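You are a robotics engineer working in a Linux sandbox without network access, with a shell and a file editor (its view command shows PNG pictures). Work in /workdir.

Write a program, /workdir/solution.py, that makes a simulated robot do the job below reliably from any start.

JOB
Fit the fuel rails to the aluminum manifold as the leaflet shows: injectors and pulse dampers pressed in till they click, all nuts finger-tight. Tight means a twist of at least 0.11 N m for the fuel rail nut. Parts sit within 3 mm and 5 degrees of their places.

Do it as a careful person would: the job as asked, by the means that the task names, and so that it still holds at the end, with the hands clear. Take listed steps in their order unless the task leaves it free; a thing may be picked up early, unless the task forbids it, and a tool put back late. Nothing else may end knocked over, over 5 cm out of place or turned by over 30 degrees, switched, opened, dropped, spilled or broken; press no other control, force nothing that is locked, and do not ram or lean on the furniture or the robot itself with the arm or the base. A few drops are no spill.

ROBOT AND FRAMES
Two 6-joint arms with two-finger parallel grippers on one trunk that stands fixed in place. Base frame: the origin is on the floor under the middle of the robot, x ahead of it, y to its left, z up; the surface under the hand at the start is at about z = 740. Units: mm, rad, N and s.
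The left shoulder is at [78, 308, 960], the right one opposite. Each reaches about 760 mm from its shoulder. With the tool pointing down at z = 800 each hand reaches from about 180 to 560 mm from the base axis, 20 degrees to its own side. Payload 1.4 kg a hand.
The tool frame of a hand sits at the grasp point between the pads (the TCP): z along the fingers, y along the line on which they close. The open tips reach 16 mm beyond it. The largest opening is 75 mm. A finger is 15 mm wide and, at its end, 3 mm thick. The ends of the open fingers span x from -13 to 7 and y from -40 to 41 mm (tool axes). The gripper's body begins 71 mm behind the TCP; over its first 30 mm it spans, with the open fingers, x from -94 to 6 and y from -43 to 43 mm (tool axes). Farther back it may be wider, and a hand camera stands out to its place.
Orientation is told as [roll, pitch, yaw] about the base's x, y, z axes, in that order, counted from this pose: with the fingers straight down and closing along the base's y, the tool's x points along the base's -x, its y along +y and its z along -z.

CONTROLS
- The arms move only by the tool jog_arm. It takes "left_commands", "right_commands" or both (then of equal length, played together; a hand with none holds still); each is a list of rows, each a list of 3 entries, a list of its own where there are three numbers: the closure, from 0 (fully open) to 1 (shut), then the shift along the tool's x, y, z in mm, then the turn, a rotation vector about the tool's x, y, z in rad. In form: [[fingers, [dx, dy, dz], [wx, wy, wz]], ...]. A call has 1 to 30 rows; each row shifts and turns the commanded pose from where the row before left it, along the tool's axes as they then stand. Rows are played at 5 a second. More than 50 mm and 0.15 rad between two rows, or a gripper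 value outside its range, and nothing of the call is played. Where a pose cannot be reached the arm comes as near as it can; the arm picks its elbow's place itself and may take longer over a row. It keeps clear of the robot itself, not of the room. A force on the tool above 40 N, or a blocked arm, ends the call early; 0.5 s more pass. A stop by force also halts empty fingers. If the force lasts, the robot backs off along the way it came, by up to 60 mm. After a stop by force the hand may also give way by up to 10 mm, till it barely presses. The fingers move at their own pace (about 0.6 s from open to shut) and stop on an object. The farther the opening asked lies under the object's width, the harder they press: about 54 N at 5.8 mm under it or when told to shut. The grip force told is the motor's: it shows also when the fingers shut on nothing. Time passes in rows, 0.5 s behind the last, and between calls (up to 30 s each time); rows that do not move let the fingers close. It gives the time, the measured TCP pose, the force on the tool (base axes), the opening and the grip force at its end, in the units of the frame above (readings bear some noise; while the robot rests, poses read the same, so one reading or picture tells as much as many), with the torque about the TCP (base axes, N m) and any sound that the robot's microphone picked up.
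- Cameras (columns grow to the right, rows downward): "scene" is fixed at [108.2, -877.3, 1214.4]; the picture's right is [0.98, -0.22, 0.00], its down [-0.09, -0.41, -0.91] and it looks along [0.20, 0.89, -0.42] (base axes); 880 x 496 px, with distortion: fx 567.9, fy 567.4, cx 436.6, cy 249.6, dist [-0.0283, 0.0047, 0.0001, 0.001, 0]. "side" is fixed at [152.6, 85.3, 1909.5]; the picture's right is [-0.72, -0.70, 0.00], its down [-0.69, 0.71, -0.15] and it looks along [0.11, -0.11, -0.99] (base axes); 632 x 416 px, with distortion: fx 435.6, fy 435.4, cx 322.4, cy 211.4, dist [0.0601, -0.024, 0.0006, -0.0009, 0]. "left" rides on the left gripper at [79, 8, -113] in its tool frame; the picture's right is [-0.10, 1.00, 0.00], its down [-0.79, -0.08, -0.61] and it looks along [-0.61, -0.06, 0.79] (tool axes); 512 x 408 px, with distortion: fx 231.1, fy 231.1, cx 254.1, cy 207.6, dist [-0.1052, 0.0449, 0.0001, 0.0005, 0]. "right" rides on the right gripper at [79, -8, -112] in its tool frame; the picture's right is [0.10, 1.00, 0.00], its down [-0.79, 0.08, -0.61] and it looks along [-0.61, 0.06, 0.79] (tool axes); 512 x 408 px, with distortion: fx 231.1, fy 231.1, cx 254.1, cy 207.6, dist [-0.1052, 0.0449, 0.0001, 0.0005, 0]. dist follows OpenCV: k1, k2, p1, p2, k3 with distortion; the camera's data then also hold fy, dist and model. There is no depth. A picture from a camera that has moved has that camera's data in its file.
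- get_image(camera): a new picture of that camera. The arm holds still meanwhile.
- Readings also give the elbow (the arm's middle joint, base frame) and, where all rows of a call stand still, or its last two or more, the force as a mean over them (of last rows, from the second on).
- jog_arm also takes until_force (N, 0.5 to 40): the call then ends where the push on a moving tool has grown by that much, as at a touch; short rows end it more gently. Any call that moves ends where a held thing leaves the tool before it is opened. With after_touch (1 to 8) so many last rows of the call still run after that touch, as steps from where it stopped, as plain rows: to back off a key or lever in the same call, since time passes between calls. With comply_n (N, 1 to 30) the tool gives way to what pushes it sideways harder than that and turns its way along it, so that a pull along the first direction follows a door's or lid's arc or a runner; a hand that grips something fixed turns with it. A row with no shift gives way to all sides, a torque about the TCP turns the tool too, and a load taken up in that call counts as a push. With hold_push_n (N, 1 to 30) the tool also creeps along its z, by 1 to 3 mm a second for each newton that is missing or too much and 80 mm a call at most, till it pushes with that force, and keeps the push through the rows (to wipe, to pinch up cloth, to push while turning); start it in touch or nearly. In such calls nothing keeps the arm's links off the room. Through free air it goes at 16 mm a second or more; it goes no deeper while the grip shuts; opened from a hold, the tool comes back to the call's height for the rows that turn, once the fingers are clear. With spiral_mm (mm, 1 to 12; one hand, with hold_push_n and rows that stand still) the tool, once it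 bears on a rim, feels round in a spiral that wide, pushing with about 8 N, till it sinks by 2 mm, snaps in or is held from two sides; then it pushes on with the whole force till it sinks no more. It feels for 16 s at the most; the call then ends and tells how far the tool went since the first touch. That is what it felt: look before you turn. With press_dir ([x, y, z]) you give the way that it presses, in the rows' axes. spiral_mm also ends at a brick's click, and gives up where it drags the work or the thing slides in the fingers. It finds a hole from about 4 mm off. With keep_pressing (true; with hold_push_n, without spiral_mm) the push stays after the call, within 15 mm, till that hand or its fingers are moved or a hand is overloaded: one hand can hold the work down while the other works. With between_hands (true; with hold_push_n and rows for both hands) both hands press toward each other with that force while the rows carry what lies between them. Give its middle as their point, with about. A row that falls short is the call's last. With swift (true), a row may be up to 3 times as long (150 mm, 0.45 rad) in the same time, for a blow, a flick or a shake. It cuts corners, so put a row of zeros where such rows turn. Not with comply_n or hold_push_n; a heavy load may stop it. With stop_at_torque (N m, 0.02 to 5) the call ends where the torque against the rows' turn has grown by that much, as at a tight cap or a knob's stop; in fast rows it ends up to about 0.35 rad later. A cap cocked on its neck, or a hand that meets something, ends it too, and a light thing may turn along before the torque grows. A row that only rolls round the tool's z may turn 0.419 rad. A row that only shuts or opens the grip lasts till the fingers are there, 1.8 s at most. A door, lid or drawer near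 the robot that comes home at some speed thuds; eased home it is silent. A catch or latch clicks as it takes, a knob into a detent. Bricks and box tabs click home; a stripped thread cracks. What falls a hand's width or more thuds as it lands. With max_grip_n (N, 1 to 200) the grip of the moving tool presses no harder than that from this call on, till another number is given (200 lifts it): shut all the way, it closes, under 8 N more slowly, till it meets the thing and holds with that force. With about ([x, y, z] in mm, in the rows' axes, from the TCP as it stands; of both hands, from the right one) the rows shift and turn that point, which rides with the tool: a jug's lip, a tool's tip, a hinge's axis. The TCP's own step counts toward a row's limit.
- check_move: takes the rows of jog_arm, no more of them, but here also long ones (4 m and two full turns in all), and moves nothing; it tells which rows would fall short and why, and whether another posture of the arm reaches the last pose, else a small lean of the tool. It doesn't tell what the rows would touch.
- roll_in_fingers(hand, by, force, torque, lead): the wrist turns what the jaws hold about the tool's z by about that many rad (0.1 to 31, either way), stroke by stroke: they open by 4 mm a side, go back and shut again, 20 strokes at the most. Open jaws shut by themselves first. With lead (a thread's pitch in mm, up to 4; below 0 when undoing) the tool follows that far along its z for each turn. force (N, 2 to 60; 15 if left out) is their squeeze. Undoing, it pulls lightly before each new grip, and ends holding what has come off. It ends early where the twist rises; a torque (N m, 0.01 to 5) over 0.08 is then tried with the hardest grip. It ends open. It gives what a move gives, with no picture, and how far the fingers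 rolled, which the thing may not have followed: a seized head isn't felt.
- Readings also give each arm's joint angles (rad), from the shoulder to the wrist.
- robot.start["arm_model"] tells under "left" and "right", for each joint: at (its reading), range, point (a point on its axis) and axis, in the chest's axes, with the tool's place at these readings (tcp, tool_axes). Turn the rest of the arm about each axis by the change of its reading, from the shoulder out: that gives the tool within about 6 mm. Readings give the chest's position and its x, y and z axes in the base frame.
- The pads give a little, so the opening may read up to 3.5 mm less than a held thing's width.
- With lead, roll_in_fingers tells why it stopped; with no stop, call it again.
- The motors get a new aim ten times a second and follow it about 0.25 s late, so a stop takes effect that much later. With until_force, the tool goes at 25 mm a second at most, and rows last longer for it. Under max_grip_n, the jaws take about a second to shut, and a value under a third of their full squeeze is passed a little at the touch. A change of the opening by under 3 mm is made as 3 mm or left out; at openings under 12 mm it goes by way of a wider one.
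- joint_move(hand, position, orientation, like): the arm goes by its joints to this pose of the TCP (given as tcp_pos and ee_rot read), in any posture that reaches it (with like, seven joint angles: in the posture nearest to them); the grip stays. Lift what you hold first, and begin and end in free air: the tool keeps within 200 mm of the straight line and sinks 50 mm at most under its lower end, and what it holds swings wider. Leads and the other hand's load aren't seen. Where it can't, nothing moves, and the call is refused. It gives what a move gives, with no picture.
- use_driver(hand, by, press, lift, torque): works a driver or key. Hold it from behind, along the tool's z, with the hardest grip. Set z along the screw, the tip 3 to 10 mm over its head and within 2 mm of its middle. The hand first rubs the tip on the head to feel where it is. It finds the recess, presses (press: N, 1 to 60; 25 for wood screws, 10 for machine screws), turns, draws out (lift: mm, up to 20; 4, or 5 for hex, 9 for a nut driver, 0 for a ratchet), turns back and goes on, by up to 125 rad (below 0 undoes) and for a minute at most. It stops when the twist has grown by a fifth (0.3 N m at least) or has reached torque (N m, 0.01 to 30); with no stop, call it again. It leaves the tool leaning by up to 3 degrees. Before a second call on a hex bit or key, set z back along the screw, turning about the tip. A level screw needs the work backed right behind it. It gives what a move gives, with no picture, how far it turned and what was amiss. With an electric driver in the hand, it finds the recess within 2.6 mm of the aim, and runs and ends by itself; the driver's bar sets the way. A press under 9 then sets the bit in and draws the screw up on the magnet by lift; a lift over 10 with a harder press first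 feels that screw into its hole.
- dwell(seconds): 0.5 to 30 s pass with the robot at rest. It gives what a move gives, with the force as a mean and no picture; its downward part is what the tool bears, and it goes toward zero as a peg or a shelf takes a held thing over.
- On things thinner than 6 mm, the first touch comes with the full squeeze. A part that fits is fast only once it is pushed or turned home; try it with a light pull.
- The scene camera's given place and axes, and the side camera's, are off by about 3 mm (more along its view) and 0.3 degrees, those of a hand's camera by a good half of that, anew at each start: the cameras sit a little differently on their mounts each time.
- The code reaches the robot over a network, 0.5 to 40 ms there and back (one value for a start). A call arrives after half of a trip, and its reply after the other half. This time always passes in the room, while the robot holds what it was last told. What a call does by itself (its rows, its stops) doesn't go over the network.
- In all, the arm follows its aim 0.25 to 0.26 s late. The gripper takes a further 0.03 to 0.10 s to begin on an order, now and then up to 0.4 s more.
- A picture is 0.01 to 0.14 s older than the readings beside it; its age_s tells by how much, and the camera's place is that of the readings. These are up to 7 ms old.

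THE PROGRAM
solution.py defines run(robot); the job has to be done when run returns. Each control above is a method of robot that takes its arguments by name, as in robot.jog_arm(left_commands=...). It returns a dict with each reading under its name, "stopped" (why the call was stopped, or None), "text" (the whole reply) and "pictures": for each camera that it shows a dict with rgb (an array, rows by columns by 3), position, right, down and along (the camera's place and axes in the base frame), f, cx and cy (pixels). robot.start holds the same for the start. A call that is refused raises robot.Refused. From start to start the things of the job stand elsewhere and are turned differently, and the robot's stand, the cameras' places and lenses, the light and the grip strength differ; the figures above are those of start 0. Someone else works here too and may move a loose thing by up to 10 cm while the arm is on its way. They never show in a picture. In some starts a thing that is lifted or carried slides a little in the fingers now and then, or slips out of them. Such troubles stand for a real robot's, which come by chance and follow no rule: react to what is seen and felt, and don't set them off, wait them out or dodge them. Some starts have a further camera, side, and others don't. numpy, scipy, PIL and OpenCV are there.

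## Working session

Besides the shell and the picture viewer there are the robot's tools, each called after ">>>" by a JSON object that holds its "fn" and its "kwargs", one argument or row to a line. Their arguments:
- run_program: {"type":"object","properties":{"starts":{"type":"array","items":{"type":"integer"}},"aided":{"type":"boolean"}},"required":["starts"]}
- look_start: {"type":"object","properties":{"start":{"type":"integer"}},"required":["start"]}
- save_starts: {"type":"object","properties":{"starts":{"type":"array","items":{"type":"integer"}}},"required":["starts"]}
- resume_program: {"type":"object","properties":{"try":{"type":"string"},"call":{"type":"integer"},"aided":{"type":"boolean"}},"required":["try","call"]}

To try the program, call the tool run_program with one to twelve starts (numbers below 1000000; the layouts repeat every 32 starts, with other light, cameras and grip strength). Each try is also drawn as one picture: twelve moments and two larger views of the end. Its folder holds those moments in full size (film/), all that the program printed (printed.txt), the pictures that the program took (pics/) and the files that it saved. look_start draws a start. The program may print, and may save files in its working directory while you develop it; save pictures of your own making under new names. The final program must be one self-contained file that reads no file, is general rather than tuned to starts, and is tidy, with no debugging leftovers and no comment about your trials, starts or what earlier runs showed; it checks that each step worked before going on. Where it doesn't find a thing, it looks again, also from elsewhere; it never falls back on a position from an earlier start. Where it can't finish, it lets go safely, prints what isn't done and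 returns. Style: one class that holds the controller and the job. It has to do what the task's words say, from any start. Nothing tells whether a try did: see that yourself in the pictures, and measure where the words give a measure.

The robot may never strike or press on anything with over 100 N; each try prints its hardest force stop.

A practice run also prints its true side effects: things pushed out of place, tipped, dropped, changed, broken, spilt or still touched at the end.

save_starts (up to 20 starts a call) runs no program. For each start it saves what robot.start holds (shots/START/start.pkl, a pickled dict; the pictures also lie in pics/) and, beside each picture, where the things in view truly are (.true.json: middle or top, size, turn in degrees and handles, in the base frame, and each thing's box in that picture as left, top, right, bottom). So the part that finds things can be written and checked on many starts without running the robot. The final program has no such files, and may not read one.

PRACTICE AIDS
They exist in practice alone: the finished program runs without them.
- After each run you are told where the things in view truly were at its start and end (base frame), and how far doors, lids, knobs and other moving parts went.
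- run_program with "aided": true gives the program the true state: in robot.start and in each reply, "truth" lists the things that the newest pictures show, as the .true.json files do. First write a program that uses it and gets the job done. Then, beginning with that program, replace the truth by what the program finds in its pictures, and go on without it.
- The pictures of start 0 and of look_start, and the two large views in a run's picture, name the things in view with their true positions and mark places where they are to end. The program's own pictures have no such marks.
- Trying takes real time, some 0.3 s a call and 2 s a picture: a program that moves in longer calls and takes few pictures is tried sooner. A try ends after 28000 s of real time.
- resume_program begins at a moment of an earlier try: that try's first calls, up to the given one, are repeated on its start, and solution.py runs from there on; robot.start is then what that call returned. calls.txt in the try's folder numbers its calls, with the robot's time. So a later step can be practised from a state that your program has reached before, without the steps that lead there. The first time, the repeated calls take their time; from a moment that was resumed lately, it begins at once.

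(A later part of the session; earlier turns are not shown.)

```bash
cd /workdir && cat src/g_job.py src/z_dev.py; cat spy.py exp.py dev.py vw.py ed.py fake.py solution.py build.py
```

```text
# ---------------------------------------------------------------------------
# The controller and the job
# ---------------------------------------------------------------------------

GAZE = unit([-0.33, 0.0, 0.94])
FINEST = np.array([0.0004, 0.0005, 0.0006, 0.001, 0.0015, 0.004])


class Job:
    """Drives both arms and does the steps of the leaflet."""

    def __init__(self, robot):
        self.robot = robot
        self.random = np.random.default_rng(0)
        self.arms = [Record(name=name, side=side, mount=usual_mount(side), errors=USUAL_ERRORS.copy(),
                            expected=USUAL_ERRORS.copy(), mount_spread=ARM_SPREAD[24:], sightings=[], closure=0.0,
                            lag=np.array([-DEAD_BAND, DEAD_BAND]), held=None, doubt=45.0)
                     for name, side in SIDES.items()]
        self.kinds = part_kinds()
        self.seats = seats()
        self.manifold = None
        self.fixtures = []
        self.parts = []
        self.read(robot.start)
        for arm in self.arms:
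            arm.command = arm.tool
            camera = robot.start["pictures"].get(arm.name) or robot.get_image(camera=arm.name)["pictures"][arm.name]
            arm.told_mount = inverse(arm.tool) @ view_of(camera).pose

    # ----- Moving -----

    def read(self, reply):
        self.reply = reply
        for arm in self.arms:
            if arm.name + "_tcp_pos" in reply:
                axes = Rotation.from_euler("xyz", reply[arm.name + "_ee_rot"]).as_matrix()
                arm.tool = pose(axes, reply[arm.name + "_tcp_pos"]) @ FINGERS_DOWN
                arm.angles = backward(arm.side, arm.tool)
                arm.force = np.array(reply[arm.name + "_force"])
                arm.moment = np.array(reply[arm.name + "_moment"])
                arm.opening = reply[arm.name + "_gripper_width"]

    def pull(self, arm):
        return np.nan_to_num(np.tanh((backward(arm.side, arm.command) - arm.angles) / 0.002))

    def posture(self, arm):
        return true_frames(arm, arm.angles, self.pull(arm))

    def tool(self, arm):
        return self.posture(arm)[6]

    def play(self, arm, commands, **options):
        """Plays commanded poses as rows; gives whether all were played."""
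        for first in range(0, len(commands), 30):
            rows = []
            for T in commands[first:first + 30]:
                step = inverse(arm.command) @ T
                rows.append([arm.closure, step[:3, 3].tolist(), turn_of(step).tolist()])
                arm.command = T
            self.read(self.robot.jog_arm(**{arm.name + "_commands": rows}, **options))
            if self.reply["stopped"] or "out of reach" in self.reply["text"]:
                log("STOPPED")
                self.anchor(arm)
                return False
        return True

    def anchor(self, arm):
        """Makes the commanded pose known again."""
        T = arm.tool
        try:
            self.read(self.robot.joint_move(hand=arm.name, position=T[:3, 3].tolist(), orientation=Rotation.from_matrix(
                (T @ FINGERS_DOWN)[:3, :3]).as_euler("xyz").tolist()))
        except self.robot.Refused as refusal:
            log("anchor refused", refusal)
        arm.command = T

    def follow(self, arm, path, speed=1.0, rest=2, push=None, **options):
        """Runs along joint readings with eased ends, leading the joints by their friction and their delay.

        push is a force that the tool is to exert at the end, built up along the way.
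        """
        path = np.vstack([arm.angles, path])
        effort = np.maximum(np.linalg.norm(np.diff(forward(arm.side, path)[:, :3, 3], axis=0), axis=1) / 44,
                            np.linalg.norm(np.diff(path, axis=0), axis=1) / 0.15)
        along = np.r_[0, np.cumsum(effort + 1e-9)]
        resting = np.nan_to_num(backward(arm.side, arm.command) - arm.angles).clip(*arm.lag)
        count = int(along[-1] / speed) + 1
        while True:
            pace = np.minimum(np.minimum(np.arange(1, count + 1), np.arange(count, 0, -1)), 3.0)
            share = np.r_[0, np.cumsum(pace) / pace.sum(), np.ones(rest)]
            angles = np.stack([np.interp(share * along[-1], along, column) for column in path.T], 1)
            steps, ways = np.diff(angles, axis=0), [np.zeros(6)]
            for step in steps:
                ways.append(np.where(np.abs(step) > 1e-4, np.sign(step), ways[-1]))
            lead = np.choose(np.array(ways[1:], int) + 1, [arm.lag[0], resting, arm.lag[1]])
            ahead = np.vstack([steps[1:], np.zeros(6)])
            lead += 5 * JOINT_DELAY * np.sign(steps) * np.minimum(np.abs(steps), np.abs(ahead)) * (steps * ahead > 0)
            commands = forward(arm.side, angles[1:] + lead)
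            rows = np.array([difference(B, A) for A, B in zip([arm.command, *commands], commands)])
            sizes = np.maximum(np.linalg.norm(rows[:, :3], axis=1) / 49, np.linalg.norm(rows[:, 3:], axis=1) / 0.148)
            if sizes[1:].max(initial=0) < 1:
                break
            count += 1 + count // 12
        first = [nudged(arm.command, rows[0] * k / (int(sizes[0]) + 1)) for k in range(1, int(sizes[0]) + 1)]
        arm.ways = ways[-1]
        return self.play(arm, first + list(commands), **options)

    def learn_lag(self, arm):
        """Takes what the joints now trail by as their friction in the ways they last went."""
        trail = np.nan_to_num(backward(arm.side, arm.command) - arm.angles)
        for row, way in enumerate((-1, 1)):
            arm.lag[row] = np.where(arm.ways == way, way * np.clip(way * trail, 0.1 * DEAD_BAND, 2.2 * DEAD_BAND),
                                    arm.lag[row])

    def readings_along(self, arm, target):
        """Joint readings along the straight way from the tool's true pose to a target."""
        start = self.tool(arm)
        step = difference(target, start)
        count = int(np.linalg.norm(step[:3]) / 8 + np.linalg.norm(step[3:]) / 0.05) + 1
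        angles = readings_for(arm, np.array([nudged(start, step * k / count) for k in range(count + 1)]))
        moving = np.abs(angles[-1] - angles[0]) > FINEST
        return np.where(moving, arm.angles + angles[1:] - angles[0]
                        + arm.errors[18:24] * (self.pull(arm) - np.sign(angles[-1] - angles[-2])), arm.angles)

    def glide(self, arm, target, speed=0.3, rest=1):
        """Moves the tool straight to a pose."""
        path = self.readings_along(arm, target)
        return bool((slack(path) > -0.025).all()) and self.follow(arm, path, speed, rest)

    def settle(self, arm, target, tolerance=0.5, point=(0, 0, 0), tries=6):
        """Glides to a pose through free air and corrects till a point of the tool is within tolerance."""
        for attempt in range(tries):
            if not self.glide(arm, target):
                return False
            self.learn_lag(arm)
            tool = self.tool(arm)
            miss = apply(target, point) - apply(tool, point)
            log("      settle", miss, difference(target, tool)[3:] * 57, arm.ways, (readings_for(arm, target) - readings_for(arm, tool)) * 1000)
            if np.linalg.norm(miss) < tolerance * (1 + 0.15 * attempt) and np.linalg.norm(difference(target, tool)[3:]) < 0.02:
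                break
        return True

    def bear(self, arm, goal, force, rows=4, point=(0, 0, 0), **options):
        """Commands the tool at a pose to push with a force at one of its points, building up over some rows."""
        angles = readings_for(arm, goal)
        bend = torques(frames(arm.side, angles), apply(forward(arm.side, angles), point), force) / JOINT_STIFFNESS
        start = backward(arm.side, arm.command)
        end = angles + bend + arm.lag.mean(0)
        return self.play(arm, forward(arm.side, np.linspace(start, end, rows + 1)[1:]), **options)

    def grip(self, arm, opening, **options):
        arm.closure = float(np.clip(1 - opening / WIDEST, 0, 1))
        return self.play(arm, [arm.command] * 2, **options)

    def scene(self, arm=None, without=()):
        """All that stands about, for an arm that has to keep clear of it."""
        things = [(TRUNK, np.eye(4)), (MANIFOLD, self.manifold), *self.fixtures]
        things += [(part.kind.shape, part.pose) for part in self.parts
                   if not any(part is other for other in (*without, *(a.held for a in self.arms)))]
        for other in self.arms:
            if other is not arm and arm is not None:
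                chain = self.posture(other)
                things += hand_scene(chain[6], other.opening) + [(shape, chain[k]) for k, shape in LINK_SHAPES]
        return things

    def room(self, arm, angles, scene):
        """The least clearance of an arm, with what it holds, in each of these postures."""
        load = np.zeros((0, 4))
        if arm.held:
            balls = arm.held.kind.balls
            load = np.c_[apply(inverse(arm.grasp), balls[:, :3]), balls[:, 3]]
        return room_for(arm, angles, scene, max(arm.opening, WIDEST * (1 - arm.closure)), load)

    def route(self, arm, goal):
        """A path of joint readings to the goal that keeps clear of everything, or None."""
        scene, start = self.scene(arm), arm.angles
        wanted = min(arm.doubt + 10, 28)
        ends = np.minimum(self.room(arm, np.array([start, goal]), scene) - 1, wanted)
        points = forward(arm.side, np.array([start, goal]))[:, :3, 3]

        def leg(a, b):
            return np.linspace(a, b, int(np.abs((b - a) * [500, 500, 400, 240, 180, 100]).sum() / 22) + 2)[1:]

        def clear(a, b):
            path = leg(a, b)
            apart = np.linalg.norm(forward(arm.side, path)[:, None, :3, 3] - points, axis=2)
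            apart += 60 * np.linalg.norm(path[:, None] - [start, goal], axis=2)
            return (self.room(arm, path, scene) >= np.minimum((ends + 0.12 * apart).min(1), wanted)).all()

        def lifted(angles):
            T = forward(arm.side, angles)
            inward = unit((shoulder(arm.side) - T[:3, 3]) * [1, 1, 0]) * np.sign(angles[1])
            tries = backward(arm.side, np.array([shift(up * Z + back * inward) @ T for up in (70, 150) for back in (0, 50)]))
            return list(tries[slack(tries) > 0])

        nodes = [start, goal, *lifted(start), *lifted(goal)]
        known = {}
        for _ in range(4):
            apart = np.linalg.norm((np.array(nodes)[:, None] - nodes) * [2, 2, 2, 1, 1, 1], axis=2) + 0.3
            while True:
                for (i, j), free in known.items():
                    apart[i, j] = apart[j, i] = apart[i, j] if free else 0
                before = dijkstra(apart, indices=1, return_predecessors=True)[1]
                if before[0] < 0:
                    break
                order = [0]
                while order[-1] != 1:
                    order.append(before[order[-1]])
                for i, j in zip(order, order[1:]):
                    if not known.setdefault((i, j), (i, j) in known or clear(nodes[i], nodes[j])):
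                        break
                else:
                    return np.vstack([leg(nodes[i], nodes[j]) for i, j in zip(order, order[1:])])
            share = self.random.uniform(-0.1, 1.1, (60, 1))
            tries = start + share * (goal - start) + self.random.normal([0, -0.35, 0, 0, 0, 0], 0.35, (60, 6))
            tries = tries[slack(tries) > 0]
            nodes += list(tries[self.room(arm, tries, scene) > wanted][:7])
        return None

    def travel(self, arm, goal):
        """Goes to joint readings through free air; gives whether it got there."""
        path = self.route(arm, goal)
        if path is None:
            log("no route", arm.name, goal)
        return path is not None and self.follow(arm, path)

    def park(self, arm):
        goal = np.array([0.9 * arm.side, -0.1, 0.35, -0.5, 0, 0])
        return np.abs(arm.angles - goal).max() < 0.1 or self.travel(arm, goal)

    # ----- Looking -----

    def look(self, arm):
        """A picture from the hand, placed by what is known of the arm's errors."""
        for _ in range(4):
            view = view_of(self.robot.get_image(camera=arm.name)["pictures"][arm.name])
            drift = difference(view.pose @ inverse(arm.told_mount), arm.tool)
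            arm.tool = view.pose @ inverse(arm.told_mount)
            if np.linalg.norm(drift[:3]) < 0.7:
                break
            log("   drift", drift[:3])
            self.play(arm, [arm.command])
        arm.angles = backward(arm.side, arm.tool)
        view.arm, view.angles, view.pull = arm, arm.angles, self.pull(arm)
        view.wood = wood_tint(view)
        view.opening = arm.opening
        view.own = hand_scene(inverse(true_mount(arm)), arm.opening)
        keep(view)
        return self.placed(view)

    def placed(self, view):
        view.pose = true_frames(view.arm, view.angles, view.pull)[6] @ true_mount(view.arm)
        return view

    def viewpoints(self, arm, point, distances, count=400, without=()):
        """Random clear postures in which the hand's camera has the point in plain sight."""
        draw = self.random.uniform
        T = tool_at((0, 0, 0), heading(point - shoulder(arm.side)) + draw(-1, 1, count), draw(-0.4, 0.9, count),
                    draw(-1.8, 1.8, count))
        T[:, :3, 3] = point - (T[:, :3, :3] @ (arm.mount[:3, 3] + GAZE * draw(*distances, (count, 1)))[..., None])[..., 0]
        angles = readings_for(arm, T)
        able = (slack(angles) > 0.08) & (angles[:, 2] > -0.85)
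        rays = apply(np.eye(4), (T[able] @ arm.mount)[:, :3, 3]) - point
        scene = self.scene(arm, without)
        angles = angles[able][cast(point, unit(rays), scene)[0] > np.linalg.norm(rays, axis=1)]
        return angles[self.room(arm, angles, self.scene(arm)) > min(arm.doubt + 10, 29)]

    def find_manifold(self):
        """The manifold's pose from the fixed cameras, else from the hands'."""
        views = [view_of(picture) for name, picture in self.robot.start["pictures"].items() if name not in SIDES]
        prior = stiffness([20, 20, 0.1], [1e-3, 1e-3, 0.1])
        fits = [fit([view], MANIFOLD, spot_manifold(view), prior, reaches=(4, 3, 2, 2)) for view in views]
        best = max(fits, key=lambda found: found.score)
        log("manifold", best.scores, best.pose[:3, 3], heading(best.pose[:3, 0]))
        self.manifold = levelled(best.pose)
        self.fixtures = [(wedge(420), self.manifold @ shift(140, 0, 0))]

    def fit_mount(self, arm):
        """Finds how the camera sits on its mount from the open fingertips in its picture."""
        view = view_of(self.robot.start["pictures"][arm.name])
        view.pose, view.size = arm.mount, np.array([view.size[0], 262])
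        tips = body([solid("robot", apply(T, s.corners)) for shape, T in hand_scene(np.eye(4), arm.opening)[1:]
                     for s in shape.solids])
        eye = arm.mount[:3, 3]
        lever = np.block([[np.eye(3), np.cross(eye, np.eye(3))], [np.zeros((3, 3)), np.eye(3)]])
        prior = lever.T @ np.diag(ARM_SPREAD[24:] ** -2.0) @ lever
        found = fit([view], tips, np.eye(4), prior, [(PALM, np.eye(4))], reaches=(5, 4, 3, 2, 2))
        log("mount", found.score, difference(inverse(found.pose) @ arm.mount, arm.mount))
        if found.score > 0.4:
            arm.mount = inverse(found.pose) @ arm.mount
            arm.mount_spread = np.r_[0.3, 0.2, 0.3, 0.002, 0.002, 0.002]

    def sight_manifold(self, view):
        """Fits the manifold in a hand's picture and adds that to the arm's sightings."""
        arm, best = view.arm, None
        for attempt in range(12 if arm.doubt > 10 else 2):
            guess = nudged(self.manifold, np.r_[self.random.normal(0, arm.doubt / 3 * (attempt > 0), 3), 0, 0, 0])
            found = fit([view], MANIFOLD, guess, stiffness(arm.doubt, arm.doubt / 500), most=400,
                        reaches=(20, 14, 10, 8, 5, 3) if arm.doubt > 10 or attempt else (6, 4))
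            found = fit([view], MANIFOLD, found.pose, stiffness(20, 0.1), reaches=(3, 2, 2), most=1000)
            best = found if best is None or found.score > best.score else best
            if best.score > 0.55:
                break
        log("sight", arm.name, attempt, round(best.score, 2), round(best.count), difference(best.pose, self.manifold) * [1, 1, 1, 57, 57, 57])
        if best.score < 0.45 or best.count < 80:
            return False
        spread = np.linalg.inv(best.seen + stiffness(20, 0.1)) + np.linalg.inv(stiffness(0.3, 0.001))
        arm.sightings.append(Record(angles=view.angles, pull=view.pull, seen=inverse(view.pose) @ best.pose,
                                    root=np.linalg.cholesky(np.linalg.inv(spread)).T))
        misses = refine_arm(arm, self.manifold, (0.01, 0.01, 1e-4))
        arm.doubt = max(3.0, 45 / len(arm.sightings) ** 1.3)
        log("   misses", misses)
        return True

    def calibrate(self, arm, count=10):
        """Learns the arm's errors from pictures of the manifold, taken in postures as unlike as can be."""
        taken = []
        for attempt in range(2 * count):
            if len(arm.sightings) >= count:
                return True
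            reach = (290, 340) if len(arm.sightings) < 2 else (200, 300)
            options = np.vstack([self.viewpoints(arm, apply(self.manifold, (0, y * arm.side, PORT_TOP + 1)), reach, 150)
                                 for y in (-20, 30, 80)])
            if not len(options):
                continue
            weights = np.array([3, 1.5, 1.5, 1.2, 1.2, 0.5])
            novelty = np.linalg.norm((options[:, None] - np.reshape(taken, (-1, 6))) * weights, axis=2).min(1, initial=9)
            goal = options[np.argmax(novelty - 0.2 * np.abs(options - arm.angles).max(1))]
            taken.append(goal)
            if self.travel(arm, goal):
                self.sight_manifold(self.look(arm))
        return len(arm.sightings) > count / 2


import pickle, sys, time, os
KEPT = []
T0 = time.time()
JOB = [None]
np.set_printoptions(precision=2, suppress=True, linewidth=170)


def log(*words):
    print("%5.0f %5.0f" % (JOB[0].reply["clock"] if JOB[0] else 0, time.time() - T0), *words, flush=True)


def keep(view):
    KEPT.append(view)
from dev import *
import core,os,traceback,re
cv2.setNumThreads(1)
STD=re.compile(r'^(clock|left_|right_|chest|left joints allow|right joints allow)')
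class Spy:
    def __init__(s,robot,calls=0): s.robot=robot;s.start=robot.start;s.Refused=robot.Refused;s.calls=calls;s.truth=robot.start.get('truth')
    def __getattr__(s,name):
        def f(**k):
            s.calls+=1
            try: r=getattr(s.robot,name)(**k)
            except s.Refused as e: core.log('REFUSED',name,e);raise
            if r.get('truth'): s.truth=r['truth']
            t=' / '.join(l for l in r['text'].split('\n') if l.strip() and not STD.match(l))
            if name!='get_image' and t: core.log(f'#{s.calls}',name,r['stopped'],'>>',t[:420])
            return r
        return f
def slim(v): return Record(**{**{k:x for k,x in vars(v).items() if k not in('likeness','own','arm')},'image':v.image.astype(np.float16),'name':v.arm.name})
class P(pickle.Pickler):
    def persistent_id(s,o): return s.ids.get(id(o))
def consts(j): return {**{'kind'+n:k for n,k in j.kinds.items()},'RACK':RACK,'TRAY':TRAY}
def checkpoint(j,tag=''):
    with open(f'state{j.robot.calls}.pkl','wb') as f:
        p=P(f);p.ids={id(o):n for n,o in consts(j).items()};p.dump({k:v for k,v in vars(j).items() if k not in('robot','kinds','reply')})
    core.log('CHECKPOINT',j.robot.calls,tag)
def restore(robot,run,call,cls=None):
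    j=(cls or Job).__new__(cls or Job);j.kinds=part_kinds();u=pickle.Unpickler(open(f'/workdir/runs/{run}/state{call}.pkl','rb'));u.persistent_load=consts(j).get
    vars(j).update(u.load());j.reply={'clock':0};core.JOB[0]=j
    if robot is not None: j.robot=Spy(robot,call);j.reply=robot.start
    return j
def finish(j):
    for a in j.arms: a.held=None
    pickle.dump((j.arms,j.manifold,[slim(v) for v in core.KEPT]),open('views.pkl','wb'))
def start_no(): return int(re.findall(r'start(\d+)',os.getcwd())[-1])
from spy import *
def run(robot):
    j=Job(Spy(robot));core.JOB[0]=j
    try:
        j.find_manifold()
        for a in j.arms: j.fit_mount(a);j.park(a)
        for a in j.arms: j.calibrate(a);j.park(a)
        checkpoint(j)
        a=j.arms[0];rng=np.random.default_rng(1)
        for p,lean in (((350,250,860),.2),((520,200,900),.7),((300,400,830),0)):
            T=tool_at(p,heading(np.array(p)-shoulder(1)),lean,.4);j.travel(a,readings_for(a,T))
            for k in range(3):
                log('A');T2=nudged(T,np.r_[rng.normal(0,3,3),rng.normal(0,.02,3)]);j.settle(a,T2)
                log('down');j.settle(a,shift(0,0,-15)@T2);log('down');j.settle(a,shift(0,0,-30)@T2)
        # how near to the shelf does the robot let the tool come?
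        j.travel(a,readings_for(a,tool_at((260,200,900),0,0,0)))
        for name,T,d in (('camera to edge',tool_at((300,200,735),0,0,0),-X),('side to edge',tool_at((260,200,770),0,0,1.57),-X),('side to edge',tool_at((260,200,830),0,0,-1.57),-X),('tips on top',tool_at((120,80,930),0,0,-.6),-Z),('camera on top',tool_at((240,200,810),0,0,0),-Z)):
            out=[]
            for lo in (0,):
                Ts=[T]+[shift(d*4*k)@T for k in range(1,29)];c=a.command;rows=[]
                for q in Ts: s=inverse(c)@q;rows.append([0,s[:3,3].tolist(),turn_of(s).tolist()]);c=q
                r=robot.check_move(left_commands=rows);an=backward(1,np.array(Ts));cen,rad=arm_balls(1,frames(1,an),75.)
                print(name,r['text'][:330],(clearance(cen.reshape(-1,3),[(TRUNK,np.eye(4))],120).reshape(len(Ts),-1)-rad).min(1).round())
    except Exception: traceback.print_exc()
    finish(j)
import subprocess,pickle,sys,time
exec(open('/workdir/build.py').read())
from core import *
from vw import *
np.set_printoptions(precision=2,suppress=True,linewidth=170)
def draw(view,items,scene=(),f=2,box=None,col=(255,255,0),raw=None):
    x0,y0,x1,y1=box or (0,0,*view.size)
    im=zoom(np.clip(view.image if raw is None else raw,0,255).astype(np.uint8),x0,y0,x1,y1,f).copy()
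    for k,(shape,T) in enumerate(items):
        e=outline(view,shape,T,[*scene,*[it for j,it in enumerate(items) if j!=k]],3000)
        for u in (project(view,apply(T,e.points))-[x0,y0]+.5)*f-.5:
            cv2.circle(im,(int(u[0]*16),int(u[1]*16)),8,col,-1,cv2.LINE_AA,4)
    return im
def around(view,P,r):
    u=project(view,P);x=int(np.clip(u[0]-r,0,view.size[0]-2*r));y=int(np.clip(u[1]-r,0,view.size[1]-2*r));return (x,y,x+2*r,y+2*r)
def motions(B,alt):
    DP=np.zeros((len(alt),len(B.points),3))
    for i,s in enumerate(B.solids):
        m=np.flatnonzero(B.owners==i)
        if not len(m): continue
        a,b=s.edges[:,0],s.edges[:,1];t=np.clip(((B.points[m][:,None]-a)*(b-a)).sum(2)/((b-a)**2).sum(1),0,1)
        j=np.linalg.norm(a+t[...,None]*(b-a)-B.points[m][:,None],axis=2).argmin(1);t=t[np.arange(len(m)),j][:,None]
        for k,S in enumerate(alt):
            c=S[i].corners
            if c.shape==s.corners.shape and np.allclose(c,s.corners): continue
            d=lambda p:c[np.linalg.norm(p[:,None]-c,axis=2).argmin(1)]-p
            DP[k,m]=np.clip(((1-t)*d(a[j])+t*d(b[j]))/.05,-3,3)
    return DP
def calibrate(make,P,free,groups,iters=5,reaches=(4,3,2,2,2),sig=2.0,verbose=True):
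    """groups: list of Record(views,pose,prior,scene); refines shape parameters and each group's pose."""
    P=dict(P);P00=dict(P)
    for g in groups: g.mean=getattr(g,'mean',g.pose)
    for it in range(iters):
        reach=reaches[min(it,len(reaches)-1)];B=make(P);alt=[make({**P,k:P[k]+.05}).solids for k in free];n=len(free)
        DP=motions(B,alt)
        H=np.eye(n)/sig**2;b=-np.array([P[k]-P00[k] for k in free])/sig**2;sc=[]
        for g in groups:
            r=fit(g.views,B,g.pose,g.prior,getattr(g,'scene',()),reaches=(reach,reach),mean=g.mean,most=1200);g.pose=r.pose;g.score=r.score;sc.append(r.score)
            A=np.zeros((6+n,6+n));c=np.zeros(6+n);A[:6,:6]=g.prior;c[:6]=-g.prior@difference(g.pose,g.mean)
            for v in g.views:
                e=outline(v,B,g.pose,getattr(g,'scene',()),1200)
                if len(e.rows)<4: continue
                f=find_edges(v,e,g.pose,reach);J=slopes(v,apply(g.pose,e.points),f.normal,g.pose[:3,3]);own=B.owners[e.rows]
                Js=np.einsum('nj,knj->nk',J[:,:3]@g.pose[:3,:3],DP[:,e.rows])
                J=np.c_[J,Js];w=e.weights*f.strength/(1+(f.offset/(reach/3))**2)**2
                A+=J.T@(J*w[:,None]);c+=J.T@(w*f.offset)
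            K=A[6:,:6]@np.linalg.inv(A[:6,:6]);H+=A[6:,6:]-K@A[:6,6:];b+=c[6:]-K@c[:6]
        d=np.linalg.solve(H,b)*1.3
        for k,x in zip(free,d): P[k]+=x
        if verbose: print('score',round(np.mean(sc),3),'step',round(np.abs(d).max(),2))
    sd=np.sqrt(np.diag(np.linalg.inv(H)))
    print(' '.join(f'{k}={P[k]:.2f}({s:.2f})' for k,s in zip(free,sd)))
    return P
def views_of(run,f='views.pkl'):
    arms,man,V=pickle.load(open(f'/workdir/runs/{run}/{f}','rb'))
    for v in V:
        v.image=v.image.astype(np.float32);v.likeness={};v.arm=[a for a in arms if a.name==v.name][0]
        v.pose=true_frames(v.arm,v.angles,v.pull)[6]@true_mount(v.arm);v.own=hand_scene(inverse(true_mount(v.arm)),getattr(v,'opening',75))
    return arms,man,V
def u8(v,g=1): return np.clip(v.image*g,0,255).astype(np.uint8)
import pickle,cv2,numpy as np,sys
def load(run): return pickle.load(open(f'/workdir/runs/{run}/log.pkl','rb'))
def mont(ims,cols,name,labels=None):
    h=max(i.shape[0] for i in ims);w=max(i.shape[1] for i in ims)
    rows=(len(ims)+cols-1)//cols;M=np.zeros((rows*h,cols*w,3),np.uint8)
    for k,i in enumerate(ims):
        y,x=k//cols*h,k%cols*w
        M[y:y+i.shape[0],x:x+i.shape[1]]=i if i.ndim==3 else i[...,None]
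        if labels is not None: cv2.putText(M,str(labels[k]),(x+4,y+16),0,.55,(255,255,0),2)
    cv2.imwrite(f'/workdir/v/{name}.png',M[...,::-1])
def zoom(im,x0,y0,x1,y1,f): return cv2.resize(im[y0:y1,x0:x1],None,fx=f,fy=f,interpolation=cv2.INTER_CUBIC)
def grid(im,f=2,x0=0,y0=0,x1=512,y1=260,step=20):
    z=zoom(im,x0,y0,x1,y1,f).copy()
    for x in range((x0+step-1)//step*step,x1,step):
        for y in range((y0+step-1)//step*step,y1,step):
            cv2.circle(z,(int((x-x0+.5)*f),int((y-y0+.5)*f)),1,(255,255,0),-1)
        if x%(2*step)==0: cv2.putText(z,str(x),(int((x-x0)*f)-10,10),0,.35,(255,255,0),1)
    for y in range((y0+step-1)//step*step,y1,step):
        if y%(2*step)==0: cv2.putText(z,str(y),(0,int((y-y0)*f)+4),0,.35,(255,255,0),1)
    return z
def sub(f,a,b):
    f='/workdir/src/'+f if '/' not in f else f
    s=open(f).read();assert s.count(a)==1,(s.count(a),a);open(f,'w').write(s.replace(a,b))
def between(f,a,b,new):
    "replace from the start of a up to (not including) b"
    f='/workdir/src/'+f if '/' not in f else f
    s=open(f).read();assert s.count(a)==1,(s.count(a),a);i=s.index(a);j=s.index(b,i+len(a)) if b else len(s);open(f,'w').write(s[:i]+new+s[j:])
"kinematic stand-in for the robot: no pictures, checks row limits"
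from dev import *
class Fake:
    class Refused(Exception): pass
    def __init__(s,n):
        s.start=pickle.load(open(f'/workdir/shots/{n}/start.pkl','rb'));s.r={k:v for k,v in s.start.items() if k!='pictures'};s.rows=0
        s.T={h:pose(Rotation.from_euler('xyz',s.r[h+'_ee_rot']).as_matrix(),s.r[h+'_tcp_pos'])@FINGERS_DOWN for h in SIDES}
    def jog_arm(s,**k):
        for h in SIDES:
            for g,d,w in k.get(h+'_commands',[]):
                assert np.linalg.norm(d)<=50 and np.linalg.norm(w)<=.15
                s.T[h]=s.T[h]@shift(d)@turn(w);s.r['clock']+=.2;s.r[h+'_gripper_width']=75*(1-g)
            s.r[h+'_tcp_pos']=s.T[h][:3,3];s.r[h+'_ee_rot']=Rotation.from_matrix((s.T[h]@FINGERS_DOWN)[:3,:3]).as_euler('xyz')
        s.r['clock']+=.5;s.r['stopped']=None;s.r['text']='';return dict(s.r)
import sys,os
os.environ['OMP_NUM_THREADS']='1';os.environ['OPENBLAS_NUM_THREADS']='1'
sys.path.insert(0,'/workdir')
def run(robot):
    sys.stdout=sys.stderr=open('out.txt','w')
    g={};exec(open('/workdir/exp.py').read(),g);g['run'](robot)
import glob,sys
src=''.join(open(f).read() for f in sorted(glob.glob('/workdir/src/*.py')))
open('/workdir/core.py','w').write(src)
```

View /workdir/start0/pics/000_scene.png

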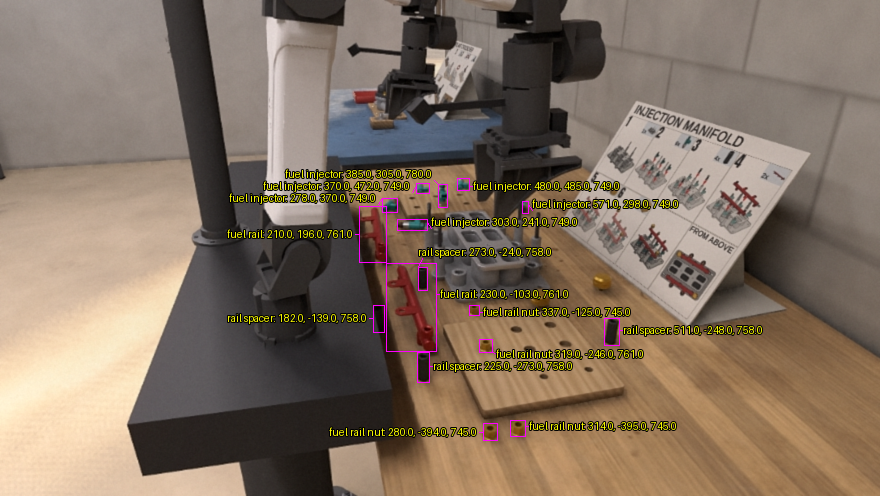

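```bash
cd /workdir && ls v | head -80; cat runs/010_start0/out.txt | cut -c1-200 | sed -n 1,140p
```

```text
a.png
b.png
c.png
leaf.png
m0.png
m1.png
m2.png
m3.png
    0     2 manifold [np.float64(0.9489084576070526)] [399.9   51.43 740.  ] -0.00010015545620226309
    0     2 mount 0.7289028961424024 [ 0.28 -0.43 -1.22 -0.   -0.    0.  ]
    0     4 #1 jog_arm None >> left joints allow a turn about the tool's z of: [2.094, -2.094]
    5     4 mount 0.6720542921560431 [-0.3  -0.83  1.9  -0.    0.    0.  ]
    5     6 #2 jog_arm None >> right joints allow a turn about the tool's z of: [2.094, -2.094]
    8     7 #3 jog_arm None >> left joints allow a turn about the tool's z of: [3.142, -1.222]
   12     8 sight left 5 0.77 571 [ 6.77 -4.05 29.84 -2.19 -3.29  1.25]
   12     9    misses [0.03]
   12    11 #5 jog_arm None >> left joints allow a turn about the tool's z of: [3.665, -0.524]
   17    12 sight left 0 0.72 639 [ -6.76 -20.97  -9.91  -2.13  -0.17  -0.49]
   17    12    misses [0.24 0.15]
   17    14 #7 jog_arm None >> left joints allow a turn about the tool's z of: [3.491, -0.698]
   21    15 sight left 0 0.93 665 [-0.42  3.03 -1.63  0.27  0.29  0.54]
   21    15    misses [0.17 0.27 0.12]
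   21    18 #9 jog_arm None >> left joints allow a turn about the tool's z of: [1.047, -3.142]
   28    19    drift [-1.04 -0.6  -0.04]
   28    19 #11 jog_arm None >> left joints allow a turn about the tool's z of: [1.047, -3.142]
   29    19    drift [-1.06 -0.61 -0.05]
   29    20 #13 jog_arm None >> left joints allow a turn about the tool's z of: [1.047, -3.142]
   29    20    drift [-0.98 -0.61 -0.07]
   29    20 #15 jog_arm None >> left joints allow a turn about the tool's z of: [1.047, -3.142]
   30    21    drift [-1.09 -0.61  0.02]
   30    21 #17 jog_arm None >> left joints allow a turn about the tool's z of: [1.047, -3.142]
   31    21 sight left 0 0.79 674 [ 2.91  2.22  1.24  0.43 -0.55  0.15]
   31    21    misses [0.33 0.73 0.28 0.48]
   31    23 #18 jog_arm None >> left joints allow a turn about the tool's z of: [0.0, -4.189]
   34    24    drift [-1.25 -0.2   0.02]
   34    24 #20 jog_arm None >> left joints allow a turn about the tool's z of: [0.0, -4.189]
   35    25    drift [-1.28 -0.22 -0.03]
   35    25 #22 jog_arm None >> left joints allow a turn about the tool's z of: [0.0, -4.189]
   36    25    drift [-1.26 -0.12 -0.03]
   36    26 #24 jog_arm None >> left joints allow a turn about the tool's z of: [0.0, -4.189]
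   37    26    drift [-1.23 -0.13 -0.03]
   37    26 #26 jog_arm None >> left joints allow a turn about the tool's z of: [0.0, -4.189]
   38    26 sight left 0 0.76 596 [-0.07 -1.06  0.41 -0.12 -0.   -0.02]
   38    27    misses [0.41 0.87 0.35 0.55 0.21]
   38    28 #27 jog_arm None >> left joints allow a turn about the tool's z of: [1.222, -2.967]
   41    29    drift [-1.07 -0.28 -0.01]
   41    29 #29 jog_arm None >> left joints allow a turn about the tool's z of: [1.222, -2.967]
   42    29    drift [-1.1  -0.35  0.06]
   42    30 #31 jog_arm None >> left joints allow a turn about the tool's z of: [1.222, -2.967]
   42    30    drift [-1.1  -0.25 -0.03]
   42    31 #33 jog_arm None >> left joints allow a turn about the tool's z of: [1.222, -2.967]
   43    31    drift [-1.   -0.26 -0.02]
   43    31 #35 jog_arm None >> left joints allow a turn about the tool's z of: [1.222, -2.967]
   44    31 sight left 0 0.87 707 [ 0.56 -1.6   0.2  -0.43 -0.06  0.08]
   44    32    misses [0.72 0.73 0.69 0.98 0.37 0.78]
   44    33 #36 jog_arm None >> left joints allow a turn about the tool's z of: [0.698, -2.443]
   48    34    drift [-0.87 -0.25 -0.12]
   48    34 #38 jog_arm None >> left joints allow a turn about the tool's z of: [0.698, -2.443]
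   48    35    drift [-0.77 -0.31 -0.12]
   48    35 #40 jog_arm None >> left joints allow a turn about the tool's z of: [0.698, -2.443]
   49    36    drift [-0.77 -0.2  -0.03]
   49    36 #42 jog_arm None >> left joints allow a turn about the tool's z of: [0.698, -2.443]
   50    36    drift [-0.87 -0.3  -0.03]
   50    37 #44 jog_arm None >> left joints allow a turn about the tool's z of: [0.698, -2.443]
   51    37 sight left 0 0.78 552 [ 1.   -0.49 -0.78 -0.09  0.01 -0.06]
   51    37    misses [0.5  0.75 0.7  1.14 0.42 0.86 1.02]
   51    40 #45 jog_arm None >> left joints allow a turn about the tool's z of: [3.491, -0.698]
   56    40 sight left 0 0.88 718 [ 0.49  0.17 -0.19 -0.05 -0.28 -0.01]
   56    40    misses [0.5  0.82 0.78 1.21 0.44 0.79 0.98 0.52]
   56    42 #47 jog_arm None >> left joints allow a turn about the tool's z of: [3.491, -0.698]
   59    42    drift [-0.2   0.75 -0.02]
   59    43 #49 jog_arm None >> left joints allow a turn about the tool's z of: [3.491, -0.698]
   60    43    drift [-0.12  0.75 -0.06]
   60    44 #51 jog_arm None >> left joints allow a turn about the tool's z of: [3.491, -0.698]
   61    44    drift [-0.23  0.76 -0.08]
   61    45 #53 jog_arm None >> left joints allow a turn about the tool's z of: [3.491, -0.698]
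   62    45    drift [-0.13  0.77 -0.09]
   62    46 #55 jog_arm None >> left joints allow a turn about the tool's z of: [3.491, -0.698]
   62    46 sight left 0 0.78 649 [-1.22 -0.05  2.11  0.01 -0.24 -0.16]
   62    46    misses [0.45 0.72 1.27 1.09 0.38 0.72 1.45 0.65 0.84]
   62    48 #56 jog_arm None >> left joints allow a turn about the tool's z of: [4.189, 0.0]
   66    48    drift [-0.22  0.78  0.32]
   66    49 #58 jog_arm None >> left joints allow a turn about the tool's z of: [4.189, 0.0]
   67    49    drift [-0.1   0.69  0.36]
   67    50 #60 jog_arm None >> left joints allow a turn about the tool's z of: [4.189, 0.0]
   68    50    drift [-0.1   0.68  0.35]
   68    51 #62 jog_arm None >> left joints allow a turn about the tool's z of: [4.189, 0.0]
   68    51    drift [-0.18  0.76  0.27]
   68    51 #64 jog_arm None >> left joints allow a turn about the tool's z of: [4.189, 0.0]
   69    52 sight left 0 0.79 668 [ 0.94  0.26  0.14  0.03 -0.13  0.07]
   69    52    misses [0.55 0.81 1.29 0.89 0.44 0.8  1.46 0.62 0.94 0.63]
   69    54 #65 jog_arm None >> left joints allow a turn about the tool's z of: [2.094, -2.094]
   74    56 #66 jog_arm None >> right joints allow a turn about the tool's z of: [2.443, -1.745]
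   79    57 sight right 0 0.57 509 [-10.05   1.5    1.04   0.59   1.44   1.37]
   79    57    misses [0.04]
   79    60 #68 jog_arm None >> right joints allow a turn about the tool's z of: [0.349, -2.443]
   84    62 sight right 11 0.54 651 [-0.9   0.17 -2.01 -0.31  1.3  -0.23]
   84    62    misses [0.41 0.15]
   84    64 #70 jog_arm None >> right joints allow a turn about the tool's z of: [0.349, -3.84]
   90    65 sight right 0 0.58 651 [-0.63 -1.31 -0.82 -0.02  0.38 -0.24]
   90    65    misses [0.54 0.18 0.26]
   90    68 #72 jog_arm None >> right joints allow a turn about the tool's z of: [2.443, -1.571]
   96    69 sight right 0 0.78 728 [-0.49 -0.74  1.22 -0.    0.13  0.05]
   96    69    misses [0.33 0.34 0.29 0.14]
   96    71 #74 jog_arm None >> right joints allow a turn about the tool's z of: [3.84, -0.349]
  100    72    drift [ 0.92 -0.12  0.09]
  100    72 #76 jog_arm None >> right joints allow a turn about the tool's z of: [3.84, -0.349]
  101    73    drift [ 0.95 -0.1  -0.  ]
  101    73 #78 jog_arm None >> right joints allow a turn about the tool's z of: [3.84, -0.349]
  101    74    drift [ 0.95 -0.2   0.  ]
  101    74 #80 jog_arm None >> right joints allow a turn about the tool's z of: [3.84, -0.349]
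  102    74    drift [ 0.86 -0.19  0.1 ]
  102    75 #82 jog_arm None >> right joints allow a turn about the tool's z of: [3.84, -0.349]
  103    75 sight right 0 0.72 729 [ 1.93 -0.81  1.23  0.35 -0.07 -0.2 ]
  103    75    misses [0.48 0.38 0.32 0.18 0.43]
  103    78 #83 jog_arm None >> right joints allow a turn about the tool's z of: [3.316, -0.873]
  108    78 sight right 0 0.68 693 [ 0.18 -0.08  0.74  0.09 -0.01 -0.05]
  108    78    misses [0.36 0.51 0.34 0.17 0.41 0.36]
  108    80 #85 jog_arm None >> right joints allow a turn about the tool's z of: [3.84, -0.524]
  111    80    drift [ 0.71 -0.1   0.08]
  111    81 #87 jog_arm None >> right joints allow a turn about the tool's z of: [3.84, -0.524]
  111    81    drift [ 0.76 -0.1   0.18]
  111    82 #89 jog_arm None >> right joints allow a turn about the tool's z of: [3.84, -0.524]
  112    82    drift [ 0.77 -0.2   0.08]
  112    82 #91 jog_arm None >> right joints allow a turn about the tool's z of: [3.84, -0.524]
  113    83    drift [ 0.68 -0.2   0.17]
  113    83 #93 jog_arm None >> right joints allow a turn about the tool's z of: [3.84, -0.524]
  114    83 sight right 0 0.58 577 [-0.27  0.1  -0.2   0.1   0.02  0.  ]
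  114    84    misses [0.48 0.47 0.34 0.18 0.41 0.37 0.25]
  114    86 #94 jog_arm None >> right joints allow a turn about the tool's z of: [3.491, -0.698]
  118    86    drift [ 0.81 -0.14  0.32]
  118    86 #96 jog_arm None >> right joints allow a turn about the tool's z of: [3.491, -0.698]
  118    87    drift [ 0.76 -0.12  0.28]
  118    87 #98 jog_arm None >> right joints allow a turn about the tool's z of: [3.491, -0.698]
  119    88    drift [ 0.76 -0.1   0.29]
  119    88 #100 jog_arm None >> right joints allow a turn about the tool's z of: [3.491, -0.698]
  120    89    drift [ 0.78 -0.19  0.3 ]
  120    89 #102 jog_arm None >> right joints allow a turn about the tool's z of: [3.491, -0.698]
  121    89 sight right 0 0.81 701 [ 0.98  0.84  0.81  0.04 -0.31  0.04]
  121    89    misses [0.4  0.64 0.24 0.52 0.53 0.41 0.42 0.66]
  121    91 #103 jog_arm None >> right joints allow a turn about the tool's z of: [3.665, -0.524]
  124    92    drift [0.78 0.01 0.11]
  124    92 #105 jog_arm None >> right joints allow a turn about the tool's z of: [3.665, -0.524]
  125    93    drift [0.76 0.02 0.15]
  125    93 #107 jog_arm None >> right joints allow a turn about the tool's z of: [3.665, -0.524]
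  126    94 sight right 1 0.51 509 [ 1.16 -0.17 -0.03 -0.11 -0.16 -0.03]
  126    94    misses [0.38 0.72 0.21 0.55 0.43 0.44 0.65 0.61 0.79]
  126    97 #109 jog_arm None >> right joints allow a turn about the tool's z of: [0.524, -3.665]
```

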